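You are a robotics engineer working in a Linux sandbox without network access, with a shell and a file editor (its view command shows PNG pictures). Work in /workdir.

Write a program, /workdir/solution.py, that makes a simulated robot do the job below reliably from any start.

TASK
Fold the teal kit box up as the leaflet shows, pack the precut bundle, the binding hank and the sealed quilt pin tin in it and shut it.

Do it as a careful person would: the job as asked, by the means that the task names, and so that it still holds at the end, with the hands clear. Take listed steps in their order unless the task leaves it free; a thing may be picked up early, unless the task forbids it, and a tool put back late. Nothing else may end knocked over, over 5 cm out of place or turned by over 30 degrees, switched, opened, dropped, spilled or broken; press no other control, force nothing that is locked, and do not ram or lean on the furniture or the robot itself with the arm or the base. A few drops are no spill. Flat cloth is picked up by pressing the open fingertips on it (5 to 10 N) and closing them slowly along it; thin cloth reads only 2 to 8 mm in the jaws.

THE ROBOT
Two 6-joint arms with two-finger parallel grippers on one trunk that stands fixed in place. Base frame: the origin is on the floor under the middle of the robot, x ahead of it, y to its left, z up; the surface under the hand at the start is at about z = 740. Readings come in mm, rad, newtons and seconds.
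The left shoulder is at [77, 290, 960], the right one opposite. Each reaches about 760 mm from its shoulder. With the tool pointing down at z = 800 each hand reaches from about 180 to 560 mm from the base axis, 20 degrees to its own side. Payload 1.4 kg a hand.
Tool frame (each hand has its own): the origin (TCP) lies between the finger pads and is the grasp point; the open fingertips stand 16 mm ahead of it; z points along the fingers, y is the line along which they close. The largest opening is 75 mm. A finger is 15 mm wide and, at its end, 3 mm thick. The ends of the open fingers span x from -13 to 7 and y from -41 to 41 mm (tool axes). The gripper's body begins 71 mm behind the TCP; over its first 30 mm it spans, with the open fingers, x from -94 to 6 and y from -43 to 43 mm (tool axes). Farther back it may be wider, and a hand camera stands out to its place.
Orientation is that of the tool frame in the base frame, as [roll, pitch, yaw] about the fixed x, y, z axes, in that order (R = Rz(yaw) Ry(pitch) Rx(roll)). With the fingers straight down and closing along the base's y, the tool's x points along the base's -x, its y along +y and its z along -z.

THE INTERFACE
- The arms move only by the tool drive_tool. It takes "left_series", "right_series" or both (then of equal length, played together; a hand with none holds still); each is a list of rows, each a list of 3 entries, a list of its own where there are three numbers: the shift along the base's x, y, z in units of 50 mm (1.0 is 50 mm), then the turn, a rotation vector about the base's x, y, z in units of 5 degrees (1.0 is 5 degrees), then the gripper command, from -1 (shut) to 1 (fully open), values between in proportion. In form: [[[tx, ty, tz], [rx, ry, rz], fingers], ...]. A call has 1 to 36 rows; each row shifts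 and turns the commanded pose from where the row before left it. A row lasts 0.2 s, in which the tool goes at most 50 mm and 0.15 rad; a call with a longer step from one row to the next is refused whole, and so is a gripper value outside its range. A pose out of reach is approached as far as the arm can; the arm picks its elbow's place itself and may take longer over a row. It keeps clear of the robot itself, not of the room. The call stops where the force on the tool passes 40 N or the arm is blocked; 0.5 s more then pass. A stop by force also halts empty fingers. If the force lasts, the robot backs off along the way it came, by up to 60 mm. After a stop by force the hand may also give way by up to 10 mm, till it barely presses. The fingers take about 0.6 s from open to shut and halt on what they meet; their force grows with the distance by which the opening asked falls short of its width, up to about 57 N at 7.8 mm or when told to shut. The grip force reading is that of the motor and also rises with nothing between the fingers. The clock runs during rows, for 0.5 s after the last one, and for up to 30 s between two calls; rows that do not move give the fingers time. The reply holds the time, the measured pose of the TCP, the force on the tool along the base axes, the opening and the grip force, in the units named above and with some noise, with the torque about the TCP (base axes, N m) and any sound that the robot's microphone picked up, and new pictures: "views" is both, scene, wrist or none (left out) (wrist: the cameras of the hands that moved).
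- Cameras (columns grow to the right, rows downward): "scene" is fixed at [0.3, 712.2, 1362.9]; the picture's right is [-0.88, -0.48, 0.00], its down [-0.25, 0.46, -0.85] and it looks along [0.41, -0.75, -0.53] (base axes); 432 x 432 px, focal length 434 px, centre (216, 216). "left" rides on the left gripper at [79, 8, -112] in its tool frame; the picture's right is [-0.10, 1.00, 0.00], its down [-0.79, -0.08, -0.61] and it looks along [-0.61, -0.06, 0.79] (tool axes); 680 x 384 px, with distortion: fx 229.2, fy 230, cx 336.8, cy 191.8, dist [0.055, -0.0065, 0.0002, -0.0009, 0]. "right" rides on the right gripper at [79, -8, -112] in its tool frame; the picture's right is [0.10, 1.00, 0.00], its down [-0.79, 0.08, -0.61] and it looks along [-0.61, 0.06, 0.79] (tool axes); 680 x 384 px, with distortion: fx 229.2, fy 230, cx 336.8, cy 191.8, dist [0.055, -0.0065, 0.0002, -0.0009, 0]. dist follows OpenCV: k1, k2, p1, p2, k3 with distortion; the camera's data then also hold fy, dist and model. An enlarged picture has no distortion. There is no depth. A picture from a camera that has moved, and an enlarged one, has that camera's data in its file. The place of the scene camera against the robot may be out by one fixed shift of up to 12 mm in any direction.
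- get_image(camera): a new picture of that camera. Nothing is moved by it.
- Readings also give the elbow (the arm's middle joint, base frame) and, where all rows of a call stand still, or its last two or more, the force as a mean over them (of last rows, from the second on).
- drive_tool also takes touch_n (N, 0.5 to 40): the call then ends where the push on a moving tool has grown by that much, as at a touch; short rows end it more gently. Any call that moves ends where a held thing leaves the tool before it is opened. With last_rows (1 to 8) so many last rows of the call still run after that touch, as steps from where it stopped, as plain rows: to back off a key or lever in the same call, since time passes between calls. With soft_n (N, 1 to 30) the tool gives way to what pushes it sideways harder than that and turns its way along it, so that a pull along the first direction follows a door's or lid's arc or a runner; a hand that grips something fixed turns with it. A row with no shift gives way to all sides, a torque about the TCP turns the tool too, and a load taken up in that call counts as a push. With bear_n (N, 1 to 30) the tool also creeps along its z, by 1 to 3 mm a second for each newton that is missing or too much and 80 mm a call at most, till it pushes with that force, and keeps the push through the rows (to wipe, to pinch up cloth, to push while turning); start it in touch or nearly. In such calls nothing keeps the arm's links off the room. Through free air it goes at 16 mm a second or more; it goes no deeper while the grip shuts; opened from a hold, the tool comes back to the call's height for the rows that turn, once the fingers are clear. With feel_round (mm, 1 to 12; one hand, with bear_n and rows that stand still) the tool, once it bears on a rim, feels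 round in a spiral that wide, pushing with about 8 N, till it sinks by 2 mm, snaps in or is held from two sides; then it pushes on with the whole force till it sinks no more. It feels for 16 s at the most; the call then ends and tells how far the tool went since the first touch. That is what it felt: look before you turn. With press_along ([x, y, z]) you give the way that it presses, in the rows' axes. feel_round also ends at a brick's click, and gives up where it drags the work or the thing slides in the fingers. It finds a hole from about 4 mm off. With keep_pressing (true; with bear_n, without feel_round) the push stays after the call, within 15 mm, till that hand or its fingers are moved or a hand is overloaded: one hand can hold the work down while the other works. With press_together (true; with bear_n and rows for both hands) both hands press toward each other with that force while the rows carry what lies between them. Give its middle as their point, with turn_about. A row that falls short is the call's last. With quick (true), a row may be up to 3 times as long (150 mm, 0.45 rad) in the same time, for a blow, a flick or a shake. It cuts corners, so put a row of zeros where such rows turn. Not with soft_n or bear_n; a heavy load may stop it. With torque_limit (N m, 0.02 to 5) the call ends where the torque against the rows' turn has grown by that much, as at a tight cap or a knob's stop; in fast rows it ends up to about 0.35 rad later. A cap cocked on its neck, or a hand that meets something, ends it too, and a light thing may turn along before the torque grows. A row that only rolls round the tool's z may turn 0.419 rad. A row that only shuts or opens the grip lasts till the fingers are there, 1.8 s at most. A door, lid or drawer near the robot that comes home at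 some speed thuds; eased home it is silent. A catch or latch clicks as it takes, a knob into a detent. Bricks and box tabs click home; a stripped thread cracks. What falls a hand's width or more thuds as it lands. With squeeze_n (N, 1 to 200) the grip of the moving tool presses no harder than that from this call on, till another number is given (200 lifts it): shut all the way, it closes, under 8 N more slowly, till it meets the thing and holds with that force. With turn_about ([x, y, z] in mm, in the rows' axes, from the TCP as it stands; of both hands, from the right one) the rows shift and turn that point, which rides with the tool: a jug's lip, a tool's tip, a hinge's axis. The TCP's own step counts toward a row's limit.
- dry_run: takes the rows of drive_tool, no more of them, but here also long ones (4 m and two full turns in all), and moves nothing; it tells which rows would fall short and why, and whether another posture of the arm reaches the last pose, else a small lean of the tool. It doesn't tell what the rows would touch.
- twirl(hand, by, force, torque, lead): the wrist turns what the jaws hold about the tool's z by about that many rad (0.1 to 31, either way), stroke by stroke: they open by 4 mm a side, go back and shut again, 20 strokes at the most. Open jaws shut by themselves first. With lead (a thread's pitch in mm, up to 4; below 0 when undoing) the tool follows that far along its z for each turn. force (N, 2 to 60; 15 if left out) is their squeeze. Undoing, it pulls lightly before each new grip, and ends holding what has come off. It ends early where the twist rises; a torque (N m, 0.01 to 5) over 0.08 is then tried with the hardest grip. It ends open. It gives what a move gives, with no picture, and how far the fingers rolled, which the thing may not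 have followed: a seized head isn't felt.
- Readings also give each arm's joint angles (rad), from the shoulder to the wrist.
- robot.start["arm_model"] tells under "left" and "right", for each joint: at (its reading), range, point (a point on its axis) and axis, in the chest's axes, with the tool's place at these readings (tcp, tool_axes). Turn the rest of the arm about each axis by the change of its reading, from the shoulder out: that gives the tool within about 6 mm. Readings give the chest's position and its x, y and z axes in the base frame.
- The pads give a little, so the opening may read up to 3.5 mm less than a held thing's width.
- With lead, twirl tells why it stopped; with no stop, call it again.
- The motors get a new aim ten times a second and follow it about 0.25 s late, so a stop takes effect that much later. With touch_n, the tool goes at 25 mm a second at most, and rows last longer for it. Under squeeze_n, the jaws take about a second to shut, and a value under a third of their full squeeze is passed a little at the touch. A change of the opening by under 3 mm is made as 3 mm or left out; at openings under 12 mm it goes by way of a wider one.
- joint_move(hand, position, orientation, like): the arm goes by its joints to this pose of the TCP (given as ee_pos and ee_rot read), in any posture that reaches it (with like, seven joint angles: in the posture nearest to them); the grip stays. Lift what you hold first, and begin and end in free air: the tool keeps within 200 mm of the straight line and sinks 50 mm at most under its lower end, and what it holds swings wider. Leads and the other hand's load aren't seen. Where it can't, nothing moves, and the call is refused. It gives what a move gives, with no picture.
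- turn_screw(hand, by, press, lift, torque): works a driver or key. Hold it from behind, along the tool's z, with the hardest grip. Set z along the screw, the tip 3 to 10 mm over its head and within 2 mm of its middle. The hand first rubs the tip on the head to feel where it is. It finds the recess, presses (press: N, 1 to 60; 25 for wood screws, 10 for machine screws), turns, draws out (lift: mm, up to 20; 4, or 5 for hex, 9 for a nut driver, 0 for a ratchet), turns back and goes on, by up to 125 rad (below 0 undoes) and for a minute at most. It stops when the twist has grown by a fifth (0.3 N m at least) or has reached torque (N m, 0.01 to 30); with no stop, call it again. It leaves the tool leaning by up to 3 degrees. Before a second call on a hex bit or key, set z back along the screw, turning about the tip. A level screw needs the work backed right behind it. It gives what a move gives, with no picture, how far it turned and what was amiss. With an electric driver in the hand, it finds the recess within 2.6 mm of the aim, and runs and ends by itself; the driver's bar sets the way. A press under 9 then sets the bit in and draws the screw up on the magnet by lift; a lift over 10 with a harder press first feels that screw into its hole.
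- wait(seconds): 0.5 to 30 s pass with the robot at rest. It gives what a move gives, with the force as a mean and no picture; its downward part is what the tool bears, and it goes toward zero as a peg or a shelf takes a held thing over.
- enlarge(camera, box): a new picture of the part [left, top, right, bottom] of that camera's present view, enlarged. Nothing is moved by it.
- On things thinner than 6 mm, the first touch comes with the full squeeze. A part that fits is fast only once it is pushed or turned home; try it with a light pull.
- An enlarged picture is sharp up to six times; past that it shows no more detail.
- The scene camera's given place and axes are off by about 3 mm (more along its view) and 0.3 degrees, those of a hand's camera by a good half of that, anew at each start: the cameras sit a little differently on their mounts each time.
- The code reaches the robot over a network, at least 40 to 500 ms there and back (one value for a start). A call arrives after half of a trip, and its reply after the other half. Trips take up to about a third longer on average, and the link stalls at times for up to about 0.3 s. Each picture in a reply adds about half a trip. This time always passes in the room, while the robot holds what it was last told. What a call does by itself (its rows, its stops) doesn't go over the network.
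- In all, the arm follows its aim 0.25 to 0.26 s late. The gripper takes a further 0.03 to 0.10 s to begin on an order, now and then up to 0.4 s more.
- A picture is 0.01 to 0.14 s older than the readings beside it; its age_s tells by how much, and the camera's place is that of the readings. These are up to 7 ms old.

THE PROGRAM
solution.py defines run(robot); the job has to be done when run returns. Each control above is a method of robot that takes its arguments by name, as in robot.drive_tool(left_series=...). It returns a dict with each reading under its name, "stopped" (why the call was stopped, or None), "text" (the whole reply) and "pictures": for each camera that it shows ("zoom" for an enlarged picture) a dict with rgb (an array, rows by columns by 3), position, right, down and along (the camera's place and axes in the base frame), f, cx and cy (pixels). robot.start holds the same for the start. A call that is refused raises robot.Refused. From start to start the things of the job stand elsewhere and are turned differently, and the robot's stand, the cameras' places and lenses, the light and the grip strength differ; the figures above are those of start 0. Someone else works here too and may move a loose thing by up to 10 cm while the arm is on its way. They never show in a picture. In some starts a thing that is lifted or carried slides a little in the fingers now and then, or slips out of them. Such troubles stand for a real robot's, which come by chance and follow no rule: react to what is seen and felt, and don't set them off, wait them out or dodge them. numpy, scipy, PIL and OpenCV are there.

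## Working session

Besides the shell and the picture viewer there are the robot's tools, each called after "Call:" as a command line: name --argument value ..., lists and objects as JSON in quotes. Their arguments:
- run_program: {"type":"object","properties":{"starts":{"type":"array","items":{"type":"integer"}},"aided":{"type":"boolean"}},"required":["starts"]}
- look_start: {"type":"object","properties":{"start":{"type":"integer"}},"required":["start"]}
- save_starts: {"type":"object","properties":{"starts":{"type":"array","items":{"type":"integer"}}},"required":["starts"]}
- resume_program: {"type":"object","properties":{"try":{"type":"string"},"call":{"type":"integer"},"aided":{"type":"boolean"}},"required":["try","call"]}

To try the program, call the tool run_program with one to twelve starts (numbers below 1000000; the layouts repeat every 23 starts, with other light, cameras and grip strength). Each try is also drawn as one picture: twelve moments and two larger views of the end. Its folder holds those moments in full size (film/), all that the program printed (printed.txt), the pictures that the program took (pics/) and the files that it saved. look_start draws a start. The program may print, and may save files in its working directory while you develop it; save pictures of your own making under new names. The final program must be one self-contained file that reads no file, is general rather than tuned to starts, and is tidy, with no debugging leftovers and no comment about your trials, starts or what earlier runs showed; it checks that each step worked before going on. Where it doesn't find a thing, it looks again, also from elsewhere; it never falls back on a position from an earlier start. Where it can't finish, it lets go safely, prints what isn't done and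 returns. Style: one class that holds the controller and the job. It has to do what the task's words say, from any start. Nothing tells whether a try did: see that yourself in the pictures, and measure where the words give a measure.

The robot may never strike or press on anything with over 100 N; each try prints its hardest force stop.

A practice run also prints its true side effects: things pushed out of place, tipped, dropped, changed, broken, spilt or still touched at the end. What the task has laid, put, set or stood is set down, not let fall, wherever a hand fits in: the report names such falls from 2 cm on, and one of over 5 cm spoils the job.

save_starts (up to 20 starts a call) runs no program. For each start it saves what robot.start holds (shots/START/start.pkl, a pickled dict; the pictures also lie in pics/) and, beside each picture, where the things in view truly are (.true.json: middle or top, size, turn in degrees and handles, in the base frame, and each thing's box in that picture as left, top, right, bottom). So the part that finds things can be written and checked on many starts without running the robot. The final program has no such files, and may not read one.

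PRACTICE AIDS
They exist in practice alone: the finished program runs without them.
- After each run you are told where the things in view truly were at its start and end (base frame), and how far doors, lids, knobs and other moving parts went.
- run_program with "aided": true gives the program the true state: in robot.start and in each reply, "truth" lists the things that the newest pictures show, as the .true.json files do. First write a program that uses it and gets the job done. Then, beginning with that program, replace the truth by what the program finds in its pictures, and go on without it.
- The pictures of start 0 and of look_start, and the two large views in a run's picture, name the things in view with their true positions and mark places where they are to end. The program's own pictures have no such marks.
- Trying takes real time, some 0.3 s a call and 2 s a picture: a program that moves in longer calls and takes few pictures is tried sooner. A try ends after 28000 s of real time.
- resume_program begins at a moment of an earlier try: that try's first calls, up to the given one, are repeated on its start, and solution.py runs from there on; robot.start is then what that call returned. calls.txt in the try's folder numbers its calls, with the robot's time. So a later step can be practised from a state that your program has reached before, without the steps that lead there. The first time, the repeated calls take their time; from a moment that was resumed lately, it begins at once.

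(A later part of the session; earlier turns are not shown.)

```bash
cd /workdir && wc -l src/*.py
```

```text
  138 src/a_head.py
  359 src/b_arm.py
  281 src/c_see.py
  275 src/d_fold.py
   38 src/d_shut.py
   65 src/dev.py
   12 src/e1.py
   19 src/e2.py
  100 src/geo.py
  105 src/lib0.py
  145 src/lib1.py
   35 src/model0.py
   41 src/opt.py
 1613 total
```

```bash
cd /workdir && cat src/a_head.py src/b_arm.py
```

```text
"""Folds the teal kit box, packs the bundle, the hank and the tin in it and shuts it.

Lengths are in mm and forces in N. The box frame lies on the table under the middle of the base panel,
with x along the width of the box (to the right, seen from its front) and y toward the lid.
"""
from collections import namedtuple
from contextlib import suppress

import cv2
import numpy as np
from scipy.optimize import least_squares
from scipy.spatial.transform import Rotation

TABLE = 740.0
UP = np.array([0.0, 0.0, 1.0])
SIDE = {'left': 1, 'right': -1}
OTHER = {'left': 'right', 'right': 'left'}
TIP = np.array([0.0, 0.0, 16.0])
DOWN = np.diag([-1.0, 1.0, -1.0])
LIMITS = np.array([[-2.583, 3.019], [-1.535, 2.059], [0.65, 3.054], [-1.535, 1.535], [0.035, 3.106], [-2.059, 2.059]])
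JOINT_STIFFNESS = np.array([80, 80, 80, 10, 10, 10]) * 1000.0
JOINT_LAG = np.array([0.009, 0.023, 0.015, 0.010, 0.015, 0.013])
BACKLASH = np.array([0.003, 0.001, 0.0, 0.0, 0.002, 0.002])
BIAS_DOUBT = np.repeat([0.06, 12, 0.012, 1.5, 0.003], [6, 3, 1, 3, 3])  # joint zeros, shift, scale, camera place and turn
LEVER = np.array([450, 450, 350, 260, 200, 130])  # roughly how far a hand moves for a radian of each joint
MOST_WIND = 0.155  # rad between a joint and its command; with more the arm counts as blocked
CREASE_STIFFNESS = 0.025  # N mm per degree and per mm of crease

Aim = namedtuple('Aim', 'tip axes gap force')
Panel = namedtuple('Panel', 'parent hinge axis outline')
View = namedtuple('View', 'camera rgb teal hidden place axes focal centre')


class Setback(Exception):
    """A step did not go as planned."""


def vec(*values):
    return np.array(values, float)


def unit(v):
    return np.asarray(v, float) / np.linalg.norm(v)


def turn(axis, angle):
    """Rotation matrices about x (0), y (1) or z (2); the angle may be an array."""
    c, s = np.cos(angle), np.sin(angle)
    i, j = (axis + 1) % 3, (axis + 2) % 3
    out = np.zeros(np.shape(angle) + (3, 3))
    out[..., axis, axis] = 1
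    out[..., i, i] = out[..., j, j] = c
    out[..., j, i], out[..., i, j] = s, -s
    return out


def spin(rotation_vector):
    return Rotation.from_rotvec(rotation_vector).as_matrix()


def twist(axes, reference):
    """The rotation vector that takes reference to axes."""
    return Rotation.from_matrix(axes @ np.swapaxes(reference, -1, -2)).as_rotvec()


def wrap(degrees, period=360):
    return (degrees + period / 2) % period - period / 2


def leaning(heading, lean, roll=0):
    """Tool axes: the fingers point toward heading, lean degrees off plumb; at roll 0 the camera trails."""
    return turn(2, np.radians(heading)) @ turn(1, -np.radians(lean)) @ turn(2, np.radians(roll)) @ DOWN


def sided(side, point, axes):
    """A point and tool axes that are given for the left half of the box, mirrored for the right half."""
    s = SIDE[side]
    return vec(s, 1, 1) * point, np.diag([s, 1, 1]) @ axes @ np.diag([1, s, 1])


def die_cut():
    """The panels of the blank, each with its crease and its outline (anticlockwise) as it lies flat."""
    def both(half):
        return np.array(half + [(-x, y) for x, y in half[::-1]])

    def flipped(outline, sx, sy=1):
        return (np.array(outline) * (sx, sy))[::sx * sy]

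    ear = [(95, 61.8), (145.3, 61.8), (149.3, 66.2), (149.3, 99), (124.3, 112.7), (95, 114.7)]
    wing = [(87, 119.5), (97.5, 121.7), (107.5, 129), (120.5, 145), (135.7, 167.5), (135.7, 207), (87, 224)]
    outer = [(98.2, -59), (104, -60.3), (156.4, -60.3), (156.4, 60.3), (104, 60.3), (98.2, 59)]
    top = [(156.4, -56), (163.1, -56), (163.1, 56), (156.4, 56)]
    inner = [(163.1, -56), (219, -53.3), (219, 53.3), (163.1, 56)]
    panels = {
        'base': Panel(None, None, None, both([(98.2, -59), (98.2, 59)])),
        'front': Panel('base', (0, -59), (-1, 0),
                       both([(4, -107.3), (8.6, -110.6), (10.5, -116.5), (95.5, -116.5), (95.5, -59)])),
        'back': Panel('base', (0, 59), (1, 0), both([(95.3, 59), (95.3, 117.2)])),
        'lid': Panel('back', (0, 117.2), (1, 0), both([(87.3, 117.2), (87.3, 231.7)])),
        'tuck': Panel('lid', (0, 231.7), (1, 0),
                      both([(82.5, 231.7), (82.5, 261), (80.8, 269.4), (76, 276.6), (69, 281.3), (60.5, 283)]))}
    for side, sx in (('left', -1), ('right', 1)):
        for name, parent, x, outline, sy in (
                ('front ear', 'front', 95, ear, -1), ('back ear', 'back', 95, ear, 1), ('wing', 'lid', 87, wing, 1),
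                ('outer', 'base', 98.2, outer, 1), ('top', f'{side} outer', 156.4, top, 1),
                ('inner', f'{side} top', 163.1, inner, 1)):
            panels[f'{side} {name}'] = Panel(parent, (sx * x, 0), (0, -sx), flipped(outline, sx, sy))
    return panels


def rim_points(step=5):
    """Points along the outline of every panel: the panel's number, x, y and the outward normal."""
    rows = []
    for number, panel in enumerate(PANELS.values()):
        for a, b in zip(panel.outline, np.roll(panel.outline, -1, 0)):
            count, way = max(1, round(np.linalg.norm(b - a) / step)), unit(b - a)
            rows += [(number, *(a + (b - a) * (i + 0.5) / count), way[1], -way[0]) for i in range(count)]
    return np.array(rows)


def project(view, points):
    """Pixels and depths of points."""
    local = (points - view.place) @ view.axes
    return view.centre + view.focal * local[..., :2] / np.maximum(local[..., 2:], 1), local[..., 2]


def sample(image, pixels, outside=0):
    pixels = np.clip(pixels, -9, 9000).astype(np.float32).reshape(len(pixels), -1, 2)
    return cv2.remap(image, pixels, None, cv2.INTER_LINEAR, borderValue=outside).squeeze()


def nudged(view, change):
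    """A view whose camera is shifted and then turned about its own place."""
    return view._replace(place=view.place + change[:3], axes=spin(change[3:]) @ view.axes)


PANELS = die_cut()
RIM = rim_points()


class KitBoxPacker:
    def __init__(self, robot):
        self.robot = robot
        self.reading = robot.start
        self.lead = {hand: np.zeros(6) for hand in SIDE}
        self.command = {hand: self.joints(hand) for hand in SIDE}
        self.target = {hand: self.joints(hand) for hand in SIDE}
        self.gap = {hand: self.reading[hand + '_gripper_width'] for hand in SIDE}
        self.force = {hand: np.zeros(3) for hand in SIDE}
        self.lag = {hand: np.array([-JOINT_LAG, JOINT_LAG]) for hand in SIDE}
        self.bias = {hand: np.zeros(len(BIAS_DOUBT)) for hand in SIDE}
        self.mounts = {hand: self.mount(hand) for hand in SIDE}
        self.box = None
        self.fold = {name: 0.0 for name in PANELS if name != 'base'}
        self.random = np.random.default_rng(0)

    # ---------------------------------------------------------------- kinematics

    @staticmethod
    def chain(hand, q):
        """Joint places, joint axes, TCP and tool axes of the nominal arm; q may be a stack."""
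        s = SIDE[hand]
        q = np.moveaxis(np.asarray(q), -1, 0)
        frame = turn(2, -s * q[0])
        place = vec(60, 300 * s, 960) + 0 * frame[..., 0]
        places, axes = [place], [-s * frame[..., 2]]
        for link, axis, sign, angle in (((20, 0, 0), 1, 1, q[1] - np.pi / 2), ((264, 0, 0), 1, 1, q[2] - np.pi / 2),
                                        ((60, 0, -245), 1, 1, q[3]), ((0, 0, -74), 0, s, q[4] - np.pi / 2),
                                        ((0, 0, 0), 2, s, q[5])):
            place = place + frame @ link
            places.append(place)
            axes.append(sign * frame[..., axis])
            frame = frame @ turn(axis, sign * angle)
        return np.stack(places, -2), np.stack(axes, -2), place + frame @ (-44.1, 0, -166.3), frame @ DOWN

    def forward(self, hand, q, bias=None):
        """Where the fingertips truly are at these joint readings, and the tool axes."""
        bias = self.bias[hand] if bias is None else bias
        _, _, tcp, axes = self.chain(hand, q + bias[:6])
        return tcp + bias[6:9] + bias[9] * (tcp - (400, 0, 800)) + axes @ TIP, axes

    def inverse(self, hand, tip, axes):
        """The joint readings for a fingertip pose, or None where the arm does not reach it."""
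        s, bias = SIDE[hand], self.bias[hand]
        tcp = tip - axes @ TIP - bias[6:9]
        wrist = tcp - bias[9] * (tcp - (400, 0, 800)) - axes @ (44.1, 0, 166.3) - (60, 300 * s, 960)
        heading = np.arctan2(wrist[1], wrist[0])
        m = turn(2, -heading) @ axes @ DOWN
        pitch = np.arctan2(m[0, 2], m[2, 2])
        out, up = np.hypot(*wrist[:2]) - 20 + 74 * np.sin(pitch), wrist[2] + 74 * np.cos(pitch)
        upper, fore = 264, np.hypot(60, 245)
        bend = (out ** 2 + up ** 2 - upper ** 2 - fore ** 2) / (2 * upper * fore)
        if abs(bend) > 0.995:
            return None
        bend = np.arccos(bend)
        shoulder = np.pi / 2 - np.arctan2(up, out) - np.arctan2(fore * np.sin(bend), upper + fore * np.cos(bend))
        elbow = np.pi / 2 + bend - np.arctan2(245, 60)
        q = vec(-s * heading, shoulder, elbow, pitch - shoulder - elbow + np.pi,
                np.pi / 2 - s * np.arcsin(np.clip(m[1, 2], -1, 1)), s * np.arctan2(m[1, 0], m[1, 1])) - bias[:6]
        return q if self.joint_room(q) > 0.03 else None

    @staticmethod
    def joint_room(q):
        return -1 if q is None else min((q - LIMITS[:, 0]).min(), (LIMITS[:, 1] - q).min())

    def reach(self, hand, aim):
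        q = self.inverse(hand, aim.tip, aim.axes)
        if q is None:
            raise Setback(f'the {hand} hand does not reach {aim.tip.round()}')
        return q

    def jacobian(self, hand, q):
        places, axes, tcp, tool = self.chain(hand, q + self.bias[hand][:6])
        return np.cross(axes, tcp + tool @ TIP - places)

    def compliance(self, hand):
        """How far the fingertips give way, in mm per N."""
        jacobian = self.jacobian(hand, self.target[hand])
        return jacobian.T @ (jacobian / JOINT_STIFFNESS[:, None])

    def joints(self, hand):
        return np.delete(np.array(self.reading[hand + '_joint angles'], float), 2) - BACKLASH * np.sign(self.lead[hand])

    def tip(self, hand):
        return self.forward(hand, self.joints(hand))[0]

    def aimed(self, hand, shift=0.0, **changes):
        """The present aim of a hand, shifted or otherwise changed."""
        tip, axes = self.forward(hand, self.target[hand])
        return Aim(tip + shift, axes, self.gap[hand], self.force[hand])._replace(**changes)

    # ---------------------------------------------------------------- motion

    def call(self, tool, **arguments):
        reply = getattr(self.robot, tool)(**arguments)
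        if 'left_joint angles' in reply:
            self.reading = reply
        return reply

    def motor_aims(self, hand, path, free):
        """Joint commands for a path of (joints, gap, force), leading by the joints' friction and by the force."""
        def loaded(q, force):
            wind = self.jacobian(hand, q) @ force / JOINT_STIFFNESS
            return q + wind / max(1, (np.abs(wind) / (MOST_WIND - JOINT_LAG)).max())

        start = self.joints(hand) if free else loaded(self.target[hand], self.force[hand])
        wanted = np.array([start] + [loaded(q, force) for q, _, force in path])
        commands, heading = wanted[1:].copy(), np.zeros(6, int)
        if free:
            self.lead[hand] = np.clip(self.command[hand] - start, *self.lag[hand])
        for j in range(6):
            way = np.sign(np.diff(wanted[:, j]))
            cuts = [0] + [i for i in range(1, len(way)) if way[i] != way[i - 1]] + [len(way)]
            for a, b in zip(cuts, cuts[1:]):
                run = wanted[b, j] - wanted[a, j]
                if abs(run) > (0.0015 if j < 3 else 0.003):
                    heading[j] = np.sign(run)
                    self.lead[hand][j] = self.lag[hand][int(run > 0), j]
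                commands[a:b, j] += self.lead[hand][j]
        return np.clip(commands, LIMITS[:, 0] + 0.005, LIMITS[:, 1] - 0.005), heading

    def play(self, paths, free=False, **options):
        """Drives paths of (joints, gap, force) of equal length; free moves also teach the joints' friction."""
        plans = {hand: self.motor_aims(hand, path, free) for hand, path in paths.items()}
        rows, states = {hand: [] for hand in paths}, {hand: [] for hand in paths}
        now = {hand: self.command[hand] for hand in paths}
        for i in range(len(next(iter(paths.values())))):
            ends = {hand: self.chain(hand, np.array([now[hand], plans[hand][0][i]]))[2:] for hand in paths}
            parts = 1 + int(max(max(np.linalg.norm(p[1] - p[0]) / 45, np.linalg.norm(twist(r[1], r[0])) / 0.135)
                                for p, r in ends.values()))
            for hand, path in paths.items():
                steps = np.linspace(now[hand], plans[hand][0][i], parts + 1)
                _, _, tcp, axes = self.chain(hand, steps)
                for k in range(parts):
                    rows[hand].append([((tcp[k + 1] - tcp[k]) / 50).tolist(),
                                       (np.degrees(twist(axes[k + 1], axes[k])) / 5).tolist(),
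                                       float(np.clip(path[i][1] / 37.5 - 1, -1, 1))])
                    states[hand].append((steps[k + 1], *path[i]))
                now[hand] = steps[-1]
        count = len(next(iter(rows.values())))
        for a in range(0, count, 36):
            reply = self.call('drive_tool', **{f'{hand}_series': rows[hand][a:a + 36] for hand in rows}, **options)
            for hand in rows:
                self.command[hand], self.target[hand], self.gap[hand], self.force[hand] = states[hand][:a + 36][-1]
            if reply['stopped'] or 'out of reach' in reply['text']:
                self.resume_after_stop(rows, bool(reply['stopped']))
                raise Setback(f'a move was cut short ({reply["stopped"] or "out of reach"})')
        if free:
            for hand, (_, heading) in plans.items():
                trail = self.command[hand] - self.joints(hand)
                for j in np.flatnonzero(heading):
                    lag = self.lag[hand][(heading[j] + 1) // 2]
                    lag[j] += 0.5 * np.clip(trail[j] - lag[j], -0.012, 0.012)

    def resume_after_stop(self, moved, both):
        """A stop resets the commands of both hands, so a hand that was only pressing has to press anew."""
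        pressing = {hand: self.aimed(hand) for hand in SIDE if both and hand not in moved and self.force[hand].any()}
        for hand in SIDE if both else moved:
            self.force[hand], self.lead[hand] = np.zeros(3), np.zeros(6)
            self.command[hand], self.target[hand] = self.joints(hand), self.joints(hand)
        if pressing:
            self.move(**pressing)

    def move(self, speed=80, free=False, **ways):
        """Straight moves through the aims given for either hand or both; other arguments go to drive_tool."""
        options = {key: ways.pop(key) for key in list(ways) if key not in SIDE}
        ways = {hand: [self.aimed(hand)] + (way if isinstance(way, list) else [way]) for hand, way in ways.items()}
        paths = {hand: [] for hand in ways}
        for k in range(len(next(iter(ways.values()))) - 1):
            legs = {hand: (way[k], way[k + 1], twist(way[k + 1].axes, way[k].axes)) for hand, way in ways.items()}
            count = 1 + int(max(max(np.linalg.norm(b.tip - a.tip) / (0.2 * speed), np.linalg.norm(swing) / 0.1,
                                    np.linalg.norm(b.force - a.force) / 4, abs(b.gap - a.gap) / 8) for a, b, swing in legs.values()))
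            for hand, (a, b, swing) in legs.items():
                for t in np.arange(1, count + 1) / count:
                    q = self.reach(hand, a._replace(tip=a.tip + t * (b.tip - a.tip), axes=spin(t * swing) @ a.axes))
                    paths[hand].append((q, a.gap + t * (b.gap - a.gap), a.force + t * (b.force - a.force)))
        self.play(paths, free, **options)

    def grip(self, hand, gap, squeeze=20):
        """Opens or shuts the fingers on the spot and gives the opening that they come to."""
        row = [[0, 0, 0], [0, 0, 0], gap / 37.5 - 1]
        self.gap[hand] = gap
        return self.call('drive_tool', **{f'{hand}_series': [row, row]}, squeeze_n=squeeze)[hand + '_gripper_width']

    def settle(self, hand, within=1.2):
        """Takes out what is left of the lag of a hand that is in free air."""
        for _ in range(2):
            if np.linalg.norm(self.tip(hand) - self.aimed(hand).tip) > within:
                self.move(free=True, **{hand: self.aimed(hand)})

    def push_along(self, hand, stations, most=6.0, speed=60, within=2.5, braced=False):
        """Follows aims that each carry an expected force, and adds to it where the hand falls behind.

        If braced, the other hand pushes back by as much.
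        """
        extra, offset = 0.0, np.zeros(3)
        for aim in stations + stations[-1:] * 3:
            way = unit(aim.force)
            push = aim.force + extra * way
            brace = {OTHER[hand]: self.aimed(OTHER[hand], force=push * (-0.8, -0.8, 0))} if braced else {}
            self.move(speed, **{hand: aim._replace(tip=aim.tip + offset, force=push)}, **brace)
            error, give = aim.tip - self.tip(hand), self.compliance(hand) @ way
            self.trace(hand, aim, extra, offset)
            if aim is stations[-1] and abs(error @ way) < within:
                break
            more = error @ way / (way @ give)
            extra = np.clip(extra + 0.8 * more, -0.9 * np.linalg.norm(aim.force), most)
            offset = np.clip(offset + 0.6 * (error - more * give), -10, 10)

    # ---------------------------------------------------------------- the box and the room

    def box_frame(self, box=None):
        x, y, yaw = self.box if box is None else box
        return vec(x, y, TABLE), turn(2, np.radians(yaw))

    def panel_frames(self, folds=None):
        """For each panel the rotation and shift that take its flat outline to its place in the box frame."""
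        angles, frames = self.fold | (folds or {}), {'base': (np.eye(3), np.zeros(3))}
        for name, panel in list(PANELS.items())[1:]:
            about = int(panel.axis[0] == 0)
            swing, hinge = turn(about, panel.axis[about] * np.radians(angles[name])), vec(*panel.hinge, 1.5)
            axes, shift = frames[panel.parent]
            frames[name] = axes @ swing, axes @ (hinge - swing @ hinge) + shift
        return frames

    def on_panel(self, name, point, folds=None):
        """A point of the flat blank, and the inner face's normal there, in the box frame."""
        axes, shift = self.panel_frames(folds)[name]
        return axes @ point + shift, axes[:, 2]

    def aim(self, point, axes, gap=0.0, force=(0, 0, 0)):
        """An aim given in the box frame."""
        origin, frame = self.box_frame()
        return Aim(origin + frame @ point, frame @ axes, gap, frame @ np.array(force, float))

    def in_box(self, point):
        origin, frame = self.box_frame()
        return (point - origin) @ frame

    def spheres(self, hand, q, gap):
        """Spheres that cover a hand and its arm, for a stack of joint readings: centres and radii."""
        cover = [(x, y, -91, 22) for x in (-82, -48, -15) for y in (-25, 0, 25)]
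        cover += [(-44, 0, -125, 32), (-44, 0, -160, 32), (-44, 0, -195, 34), (79, 0, -128, 23)]
        cover += [(x, 0, -135, 14) for x in (0, 25, 50)]
        for x, z, radius in ((0, -4, 5), (-4, -15, 9), (-2, -30, 8), (-20, -28, 8), (-2, -46, 10), (-22, -46, 12),
                             (-42, -46, 8), (-3, -63, 12), (-30, -64, 12), (-58, -62, 10), (-78, -66, 8), (-96, -70, 8)):
            cover += [(x, s * (gap / 2 + radius / 2), z, radius) for s in (1, -1)]
        cover = np.array(cover, float)
        tip, axes = self.forward(hand, q)
        places, joint_axes = self.chain(hand, q + self.bias[hand][:6])[:2]
        motor = places[:, 4] + 68 * SIDE[hand] * joint_axes[:, 4]
        forearm = places[:, 3] - places[:, 2]
        elbow = places[:, 2] + 0.05 * forearm - 0.2 * np.cross(joint_axes[:, 2], forearm)
        along = np.linspace(0, 1, 7)[:, None]
        links = [a[:, None] * (1 - part) + b[:, None] * part for a, b, part in (
            (places[:, 1], places[:, 2], along), (elbow, places[:, 3], along),
            (places[:, 3], places[:, 4], along[::3]), (places[:, 3], motor, along[2::2]))]
        return (np.concatenate([tip[:, None] + cover[:, :3] @ np.swapaxes(axes, 1, 2)] + links, 1),
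                np.r_[cover[:, 3], np.repeat([44, 38, 35, 40], [7, 7, 3, 3])])

    def clearances(self, hand, q, gap):
        """For a stack of joint readings, each sphere's room to the box, to the furniture and to the other arm."""
        centres, radii = self.spheres(hand, q, gap)
        x, y, z = np.moveaxis(centres, -1, 0)
        stand = np.maximum(690 - x, z - 1100)
        pole = np.hypot(x, y) - 90
        platform = np.maximum(x - 170, z - 900)
        furniture = np.minimum.reduce([z - TABLE - 18, stand, pole, np.where(radii == 44, 99, platform)])
        card = np.full(x.shape, 200.0)
        if self.box is not None:
            local = self.in_box(centres)
            for name, (axes, shift) in self.panel_frames().items():
                outline = PANELS[name].outline
                flat = (local - shift) @ axes
                beyond = np.maximum(np.maximum(vec(*outline.min(0), 0) - flat, flat - vec(*outline.max(0), 3)), 0)
                card = np.minimum(card, np.linalg.norm(beyond, axis=-1))
        other, sizes = self.spheres(OTHER[hand], self.target[OTHER[hand]][None], self.gap[OTHER[hand]])
        squares = (centres ** 2).sum(-1)[..., None] + (other[0] ** 2).sum(-1) - 2 * centres @ other[0].T
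        arm = (np.sqrt(np.maximum(squares, 0)) - sizes).min(-1) - 22
        return np.stack([card, furniture, arm], 1) - radii

    def way_out(self, hand, q, gap):
        """Small steps that lead from a posture into free air."""
        steps = [q]
        while len(steps) < 30 and self.clearances(hand, steps[-1][None], gap).min() < 24:
            tries = steps[-1:]
            for size in (1, 0.3):
                tries = tries[0] - steps[-1] + size * 5 * self.random.normal(size=(70, 6)) / LEVER
                tries = steps[-1] + tries * 12 / np.linalg.norm(tries * LEVER, axis=1)[:, None]
                tries = np.clip(tries, LIMITS[:, 0] + 0.04, LIMITS[:, 1] - 0.04)
                tries = tries[np.argsort(np.exp(-self.clearances(hand, tries, gap) / 7).sum((1, 2)))]
            steps.append(tries[0])
        return steps

    def route(self, hand, goal, gap):
        """A short joint path to the goal that keeps clear of everything."""
        def sampled(corners, step):
            return np.concatenate([np.linspace(a, b, 2 + int(np.linalg.norm((b - a) * LEVER) / step))[1:]
                                   for a, b in zip(corners, corners[1:])])

        def is_clear(*corners):
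            ends = [(q, self.clearances(hand, q[None], gap).min(2) - 1) for q in (corners[0], corners[-1])]
            for step in (70, 14):
                q = sampled(corners, step)
                needs = [room + 0.1 * np.linalg.norm((q - end) * LEVER, axis=1)[:, None] for end, room in ends]
                if (self.clearances(hand, q, gap).min(2) < np.minimum(np.minimum(*needs), 14)).any():
                    return False
            return True

        if is_clear(self.target[hand], goal):
            return sampled([self.target[hand], goal], 42)
        out, back = self.way_out(hand, self.target[hand], gap), self.way_out(hand, goal, gap)[::-1]
        places = self.random.uniform((240, -50, 830), (520, 400, 1040), (200, 3)) * (1, SIDE[hand], 1)
        stops = [self.inverse(hand, place, self.natural(hand, place, *self.random.uniform((0, -90), (55, 90)))) for place in places]
        stops = [q for q in stops if q is not None]
        detours = [[]] + [[q] for q in stops] + [[a, b] for a in stops[:25] for b in stops[25:50]]
        detours.sort(key=lambda via: np.linalg.norm(np.diff([out[-1], *via, back[0]], axis=0) * LEVER, axis=1).sum())
        for via in detours:
            if is_clear(out[-1], *via, back[0]):
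                return sampled([*out[:-1:2], out[-1], *via, *back[:-1:2], goal], 42)
        raise Setback(f'no clear way for the {hand} hand')

    def travel(self, hand, aim):
        """Goes to an aim in free air round whatever is in the way."""
        path = self.route(hand, self.reach(hand, aim), max(aim.gap, self.gap[hand]))
        self.play({hand: [(q, aim.gap, np.zeros(3)) for q in [*path, path[-1], path[-1]]]}, free=True)
        # In free air the joints are close behind the robot's own command, whatever earlier stops have done to it.
        trail = self.command[hand] - self.joints(hand)
        if (np.abs(trail) > JOINT_LAG + 0.018).any():
            self.log('resync', hand, trail * 1000)
            self.command[hand] = self.joints(hand) + self.lead[hand]
            self.move(free=True, **{hand: [self.aimed(hand)] * 2})

    @staticmethod
    def natural(hand, point, lean, roll=0):
        """Tool axes that point away from the hand's own shoulder."""
        return leaning(np.degrees(np.arctan2(point[1] - 300 * SIDE[hand], point[0] - 60)), lean, roll)

    def park(self, hand):
        """Takes a hand to its own side, from where its camera overlooks the table."""
        self.travel(hand, Aim(vec(330, 300 * SIDE[hand], 920), leaning(-50 * SIDE[hand], 0), 0.0, np.zeros(3)))

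    def approach(self, hand, aim, way=25.0):
        """Comes to an aim in free air along the fingers."""
        aim = aim._replace(force=np.zeros(3))
        self.travel(hand, aim._replace(tip=aim.tip - way * aim.axes[:, 2]))
        self.move(50, free=True, **{hand: aim})
        self.settle(hand)

    def back_out(self, hand, way=35.0):
        self.withdraw(hand, -way * self.aimed(hand).axes[:, 2] @ self.box_frame()[1])

    def withdraw(self, hand, shift, **changes):
        """Lets the force go and moves off by a shift in the box frame."""
        here = self.tip(hand) - self.aimed(hand).tip
        slack = dict(force=np.zeros(3), **changes)
        self.move(**{hand: [self.aimed(hand, here, **slack), self.aimed(hand, here + self.box_frame()[1] @ shift, **slack)]})
```

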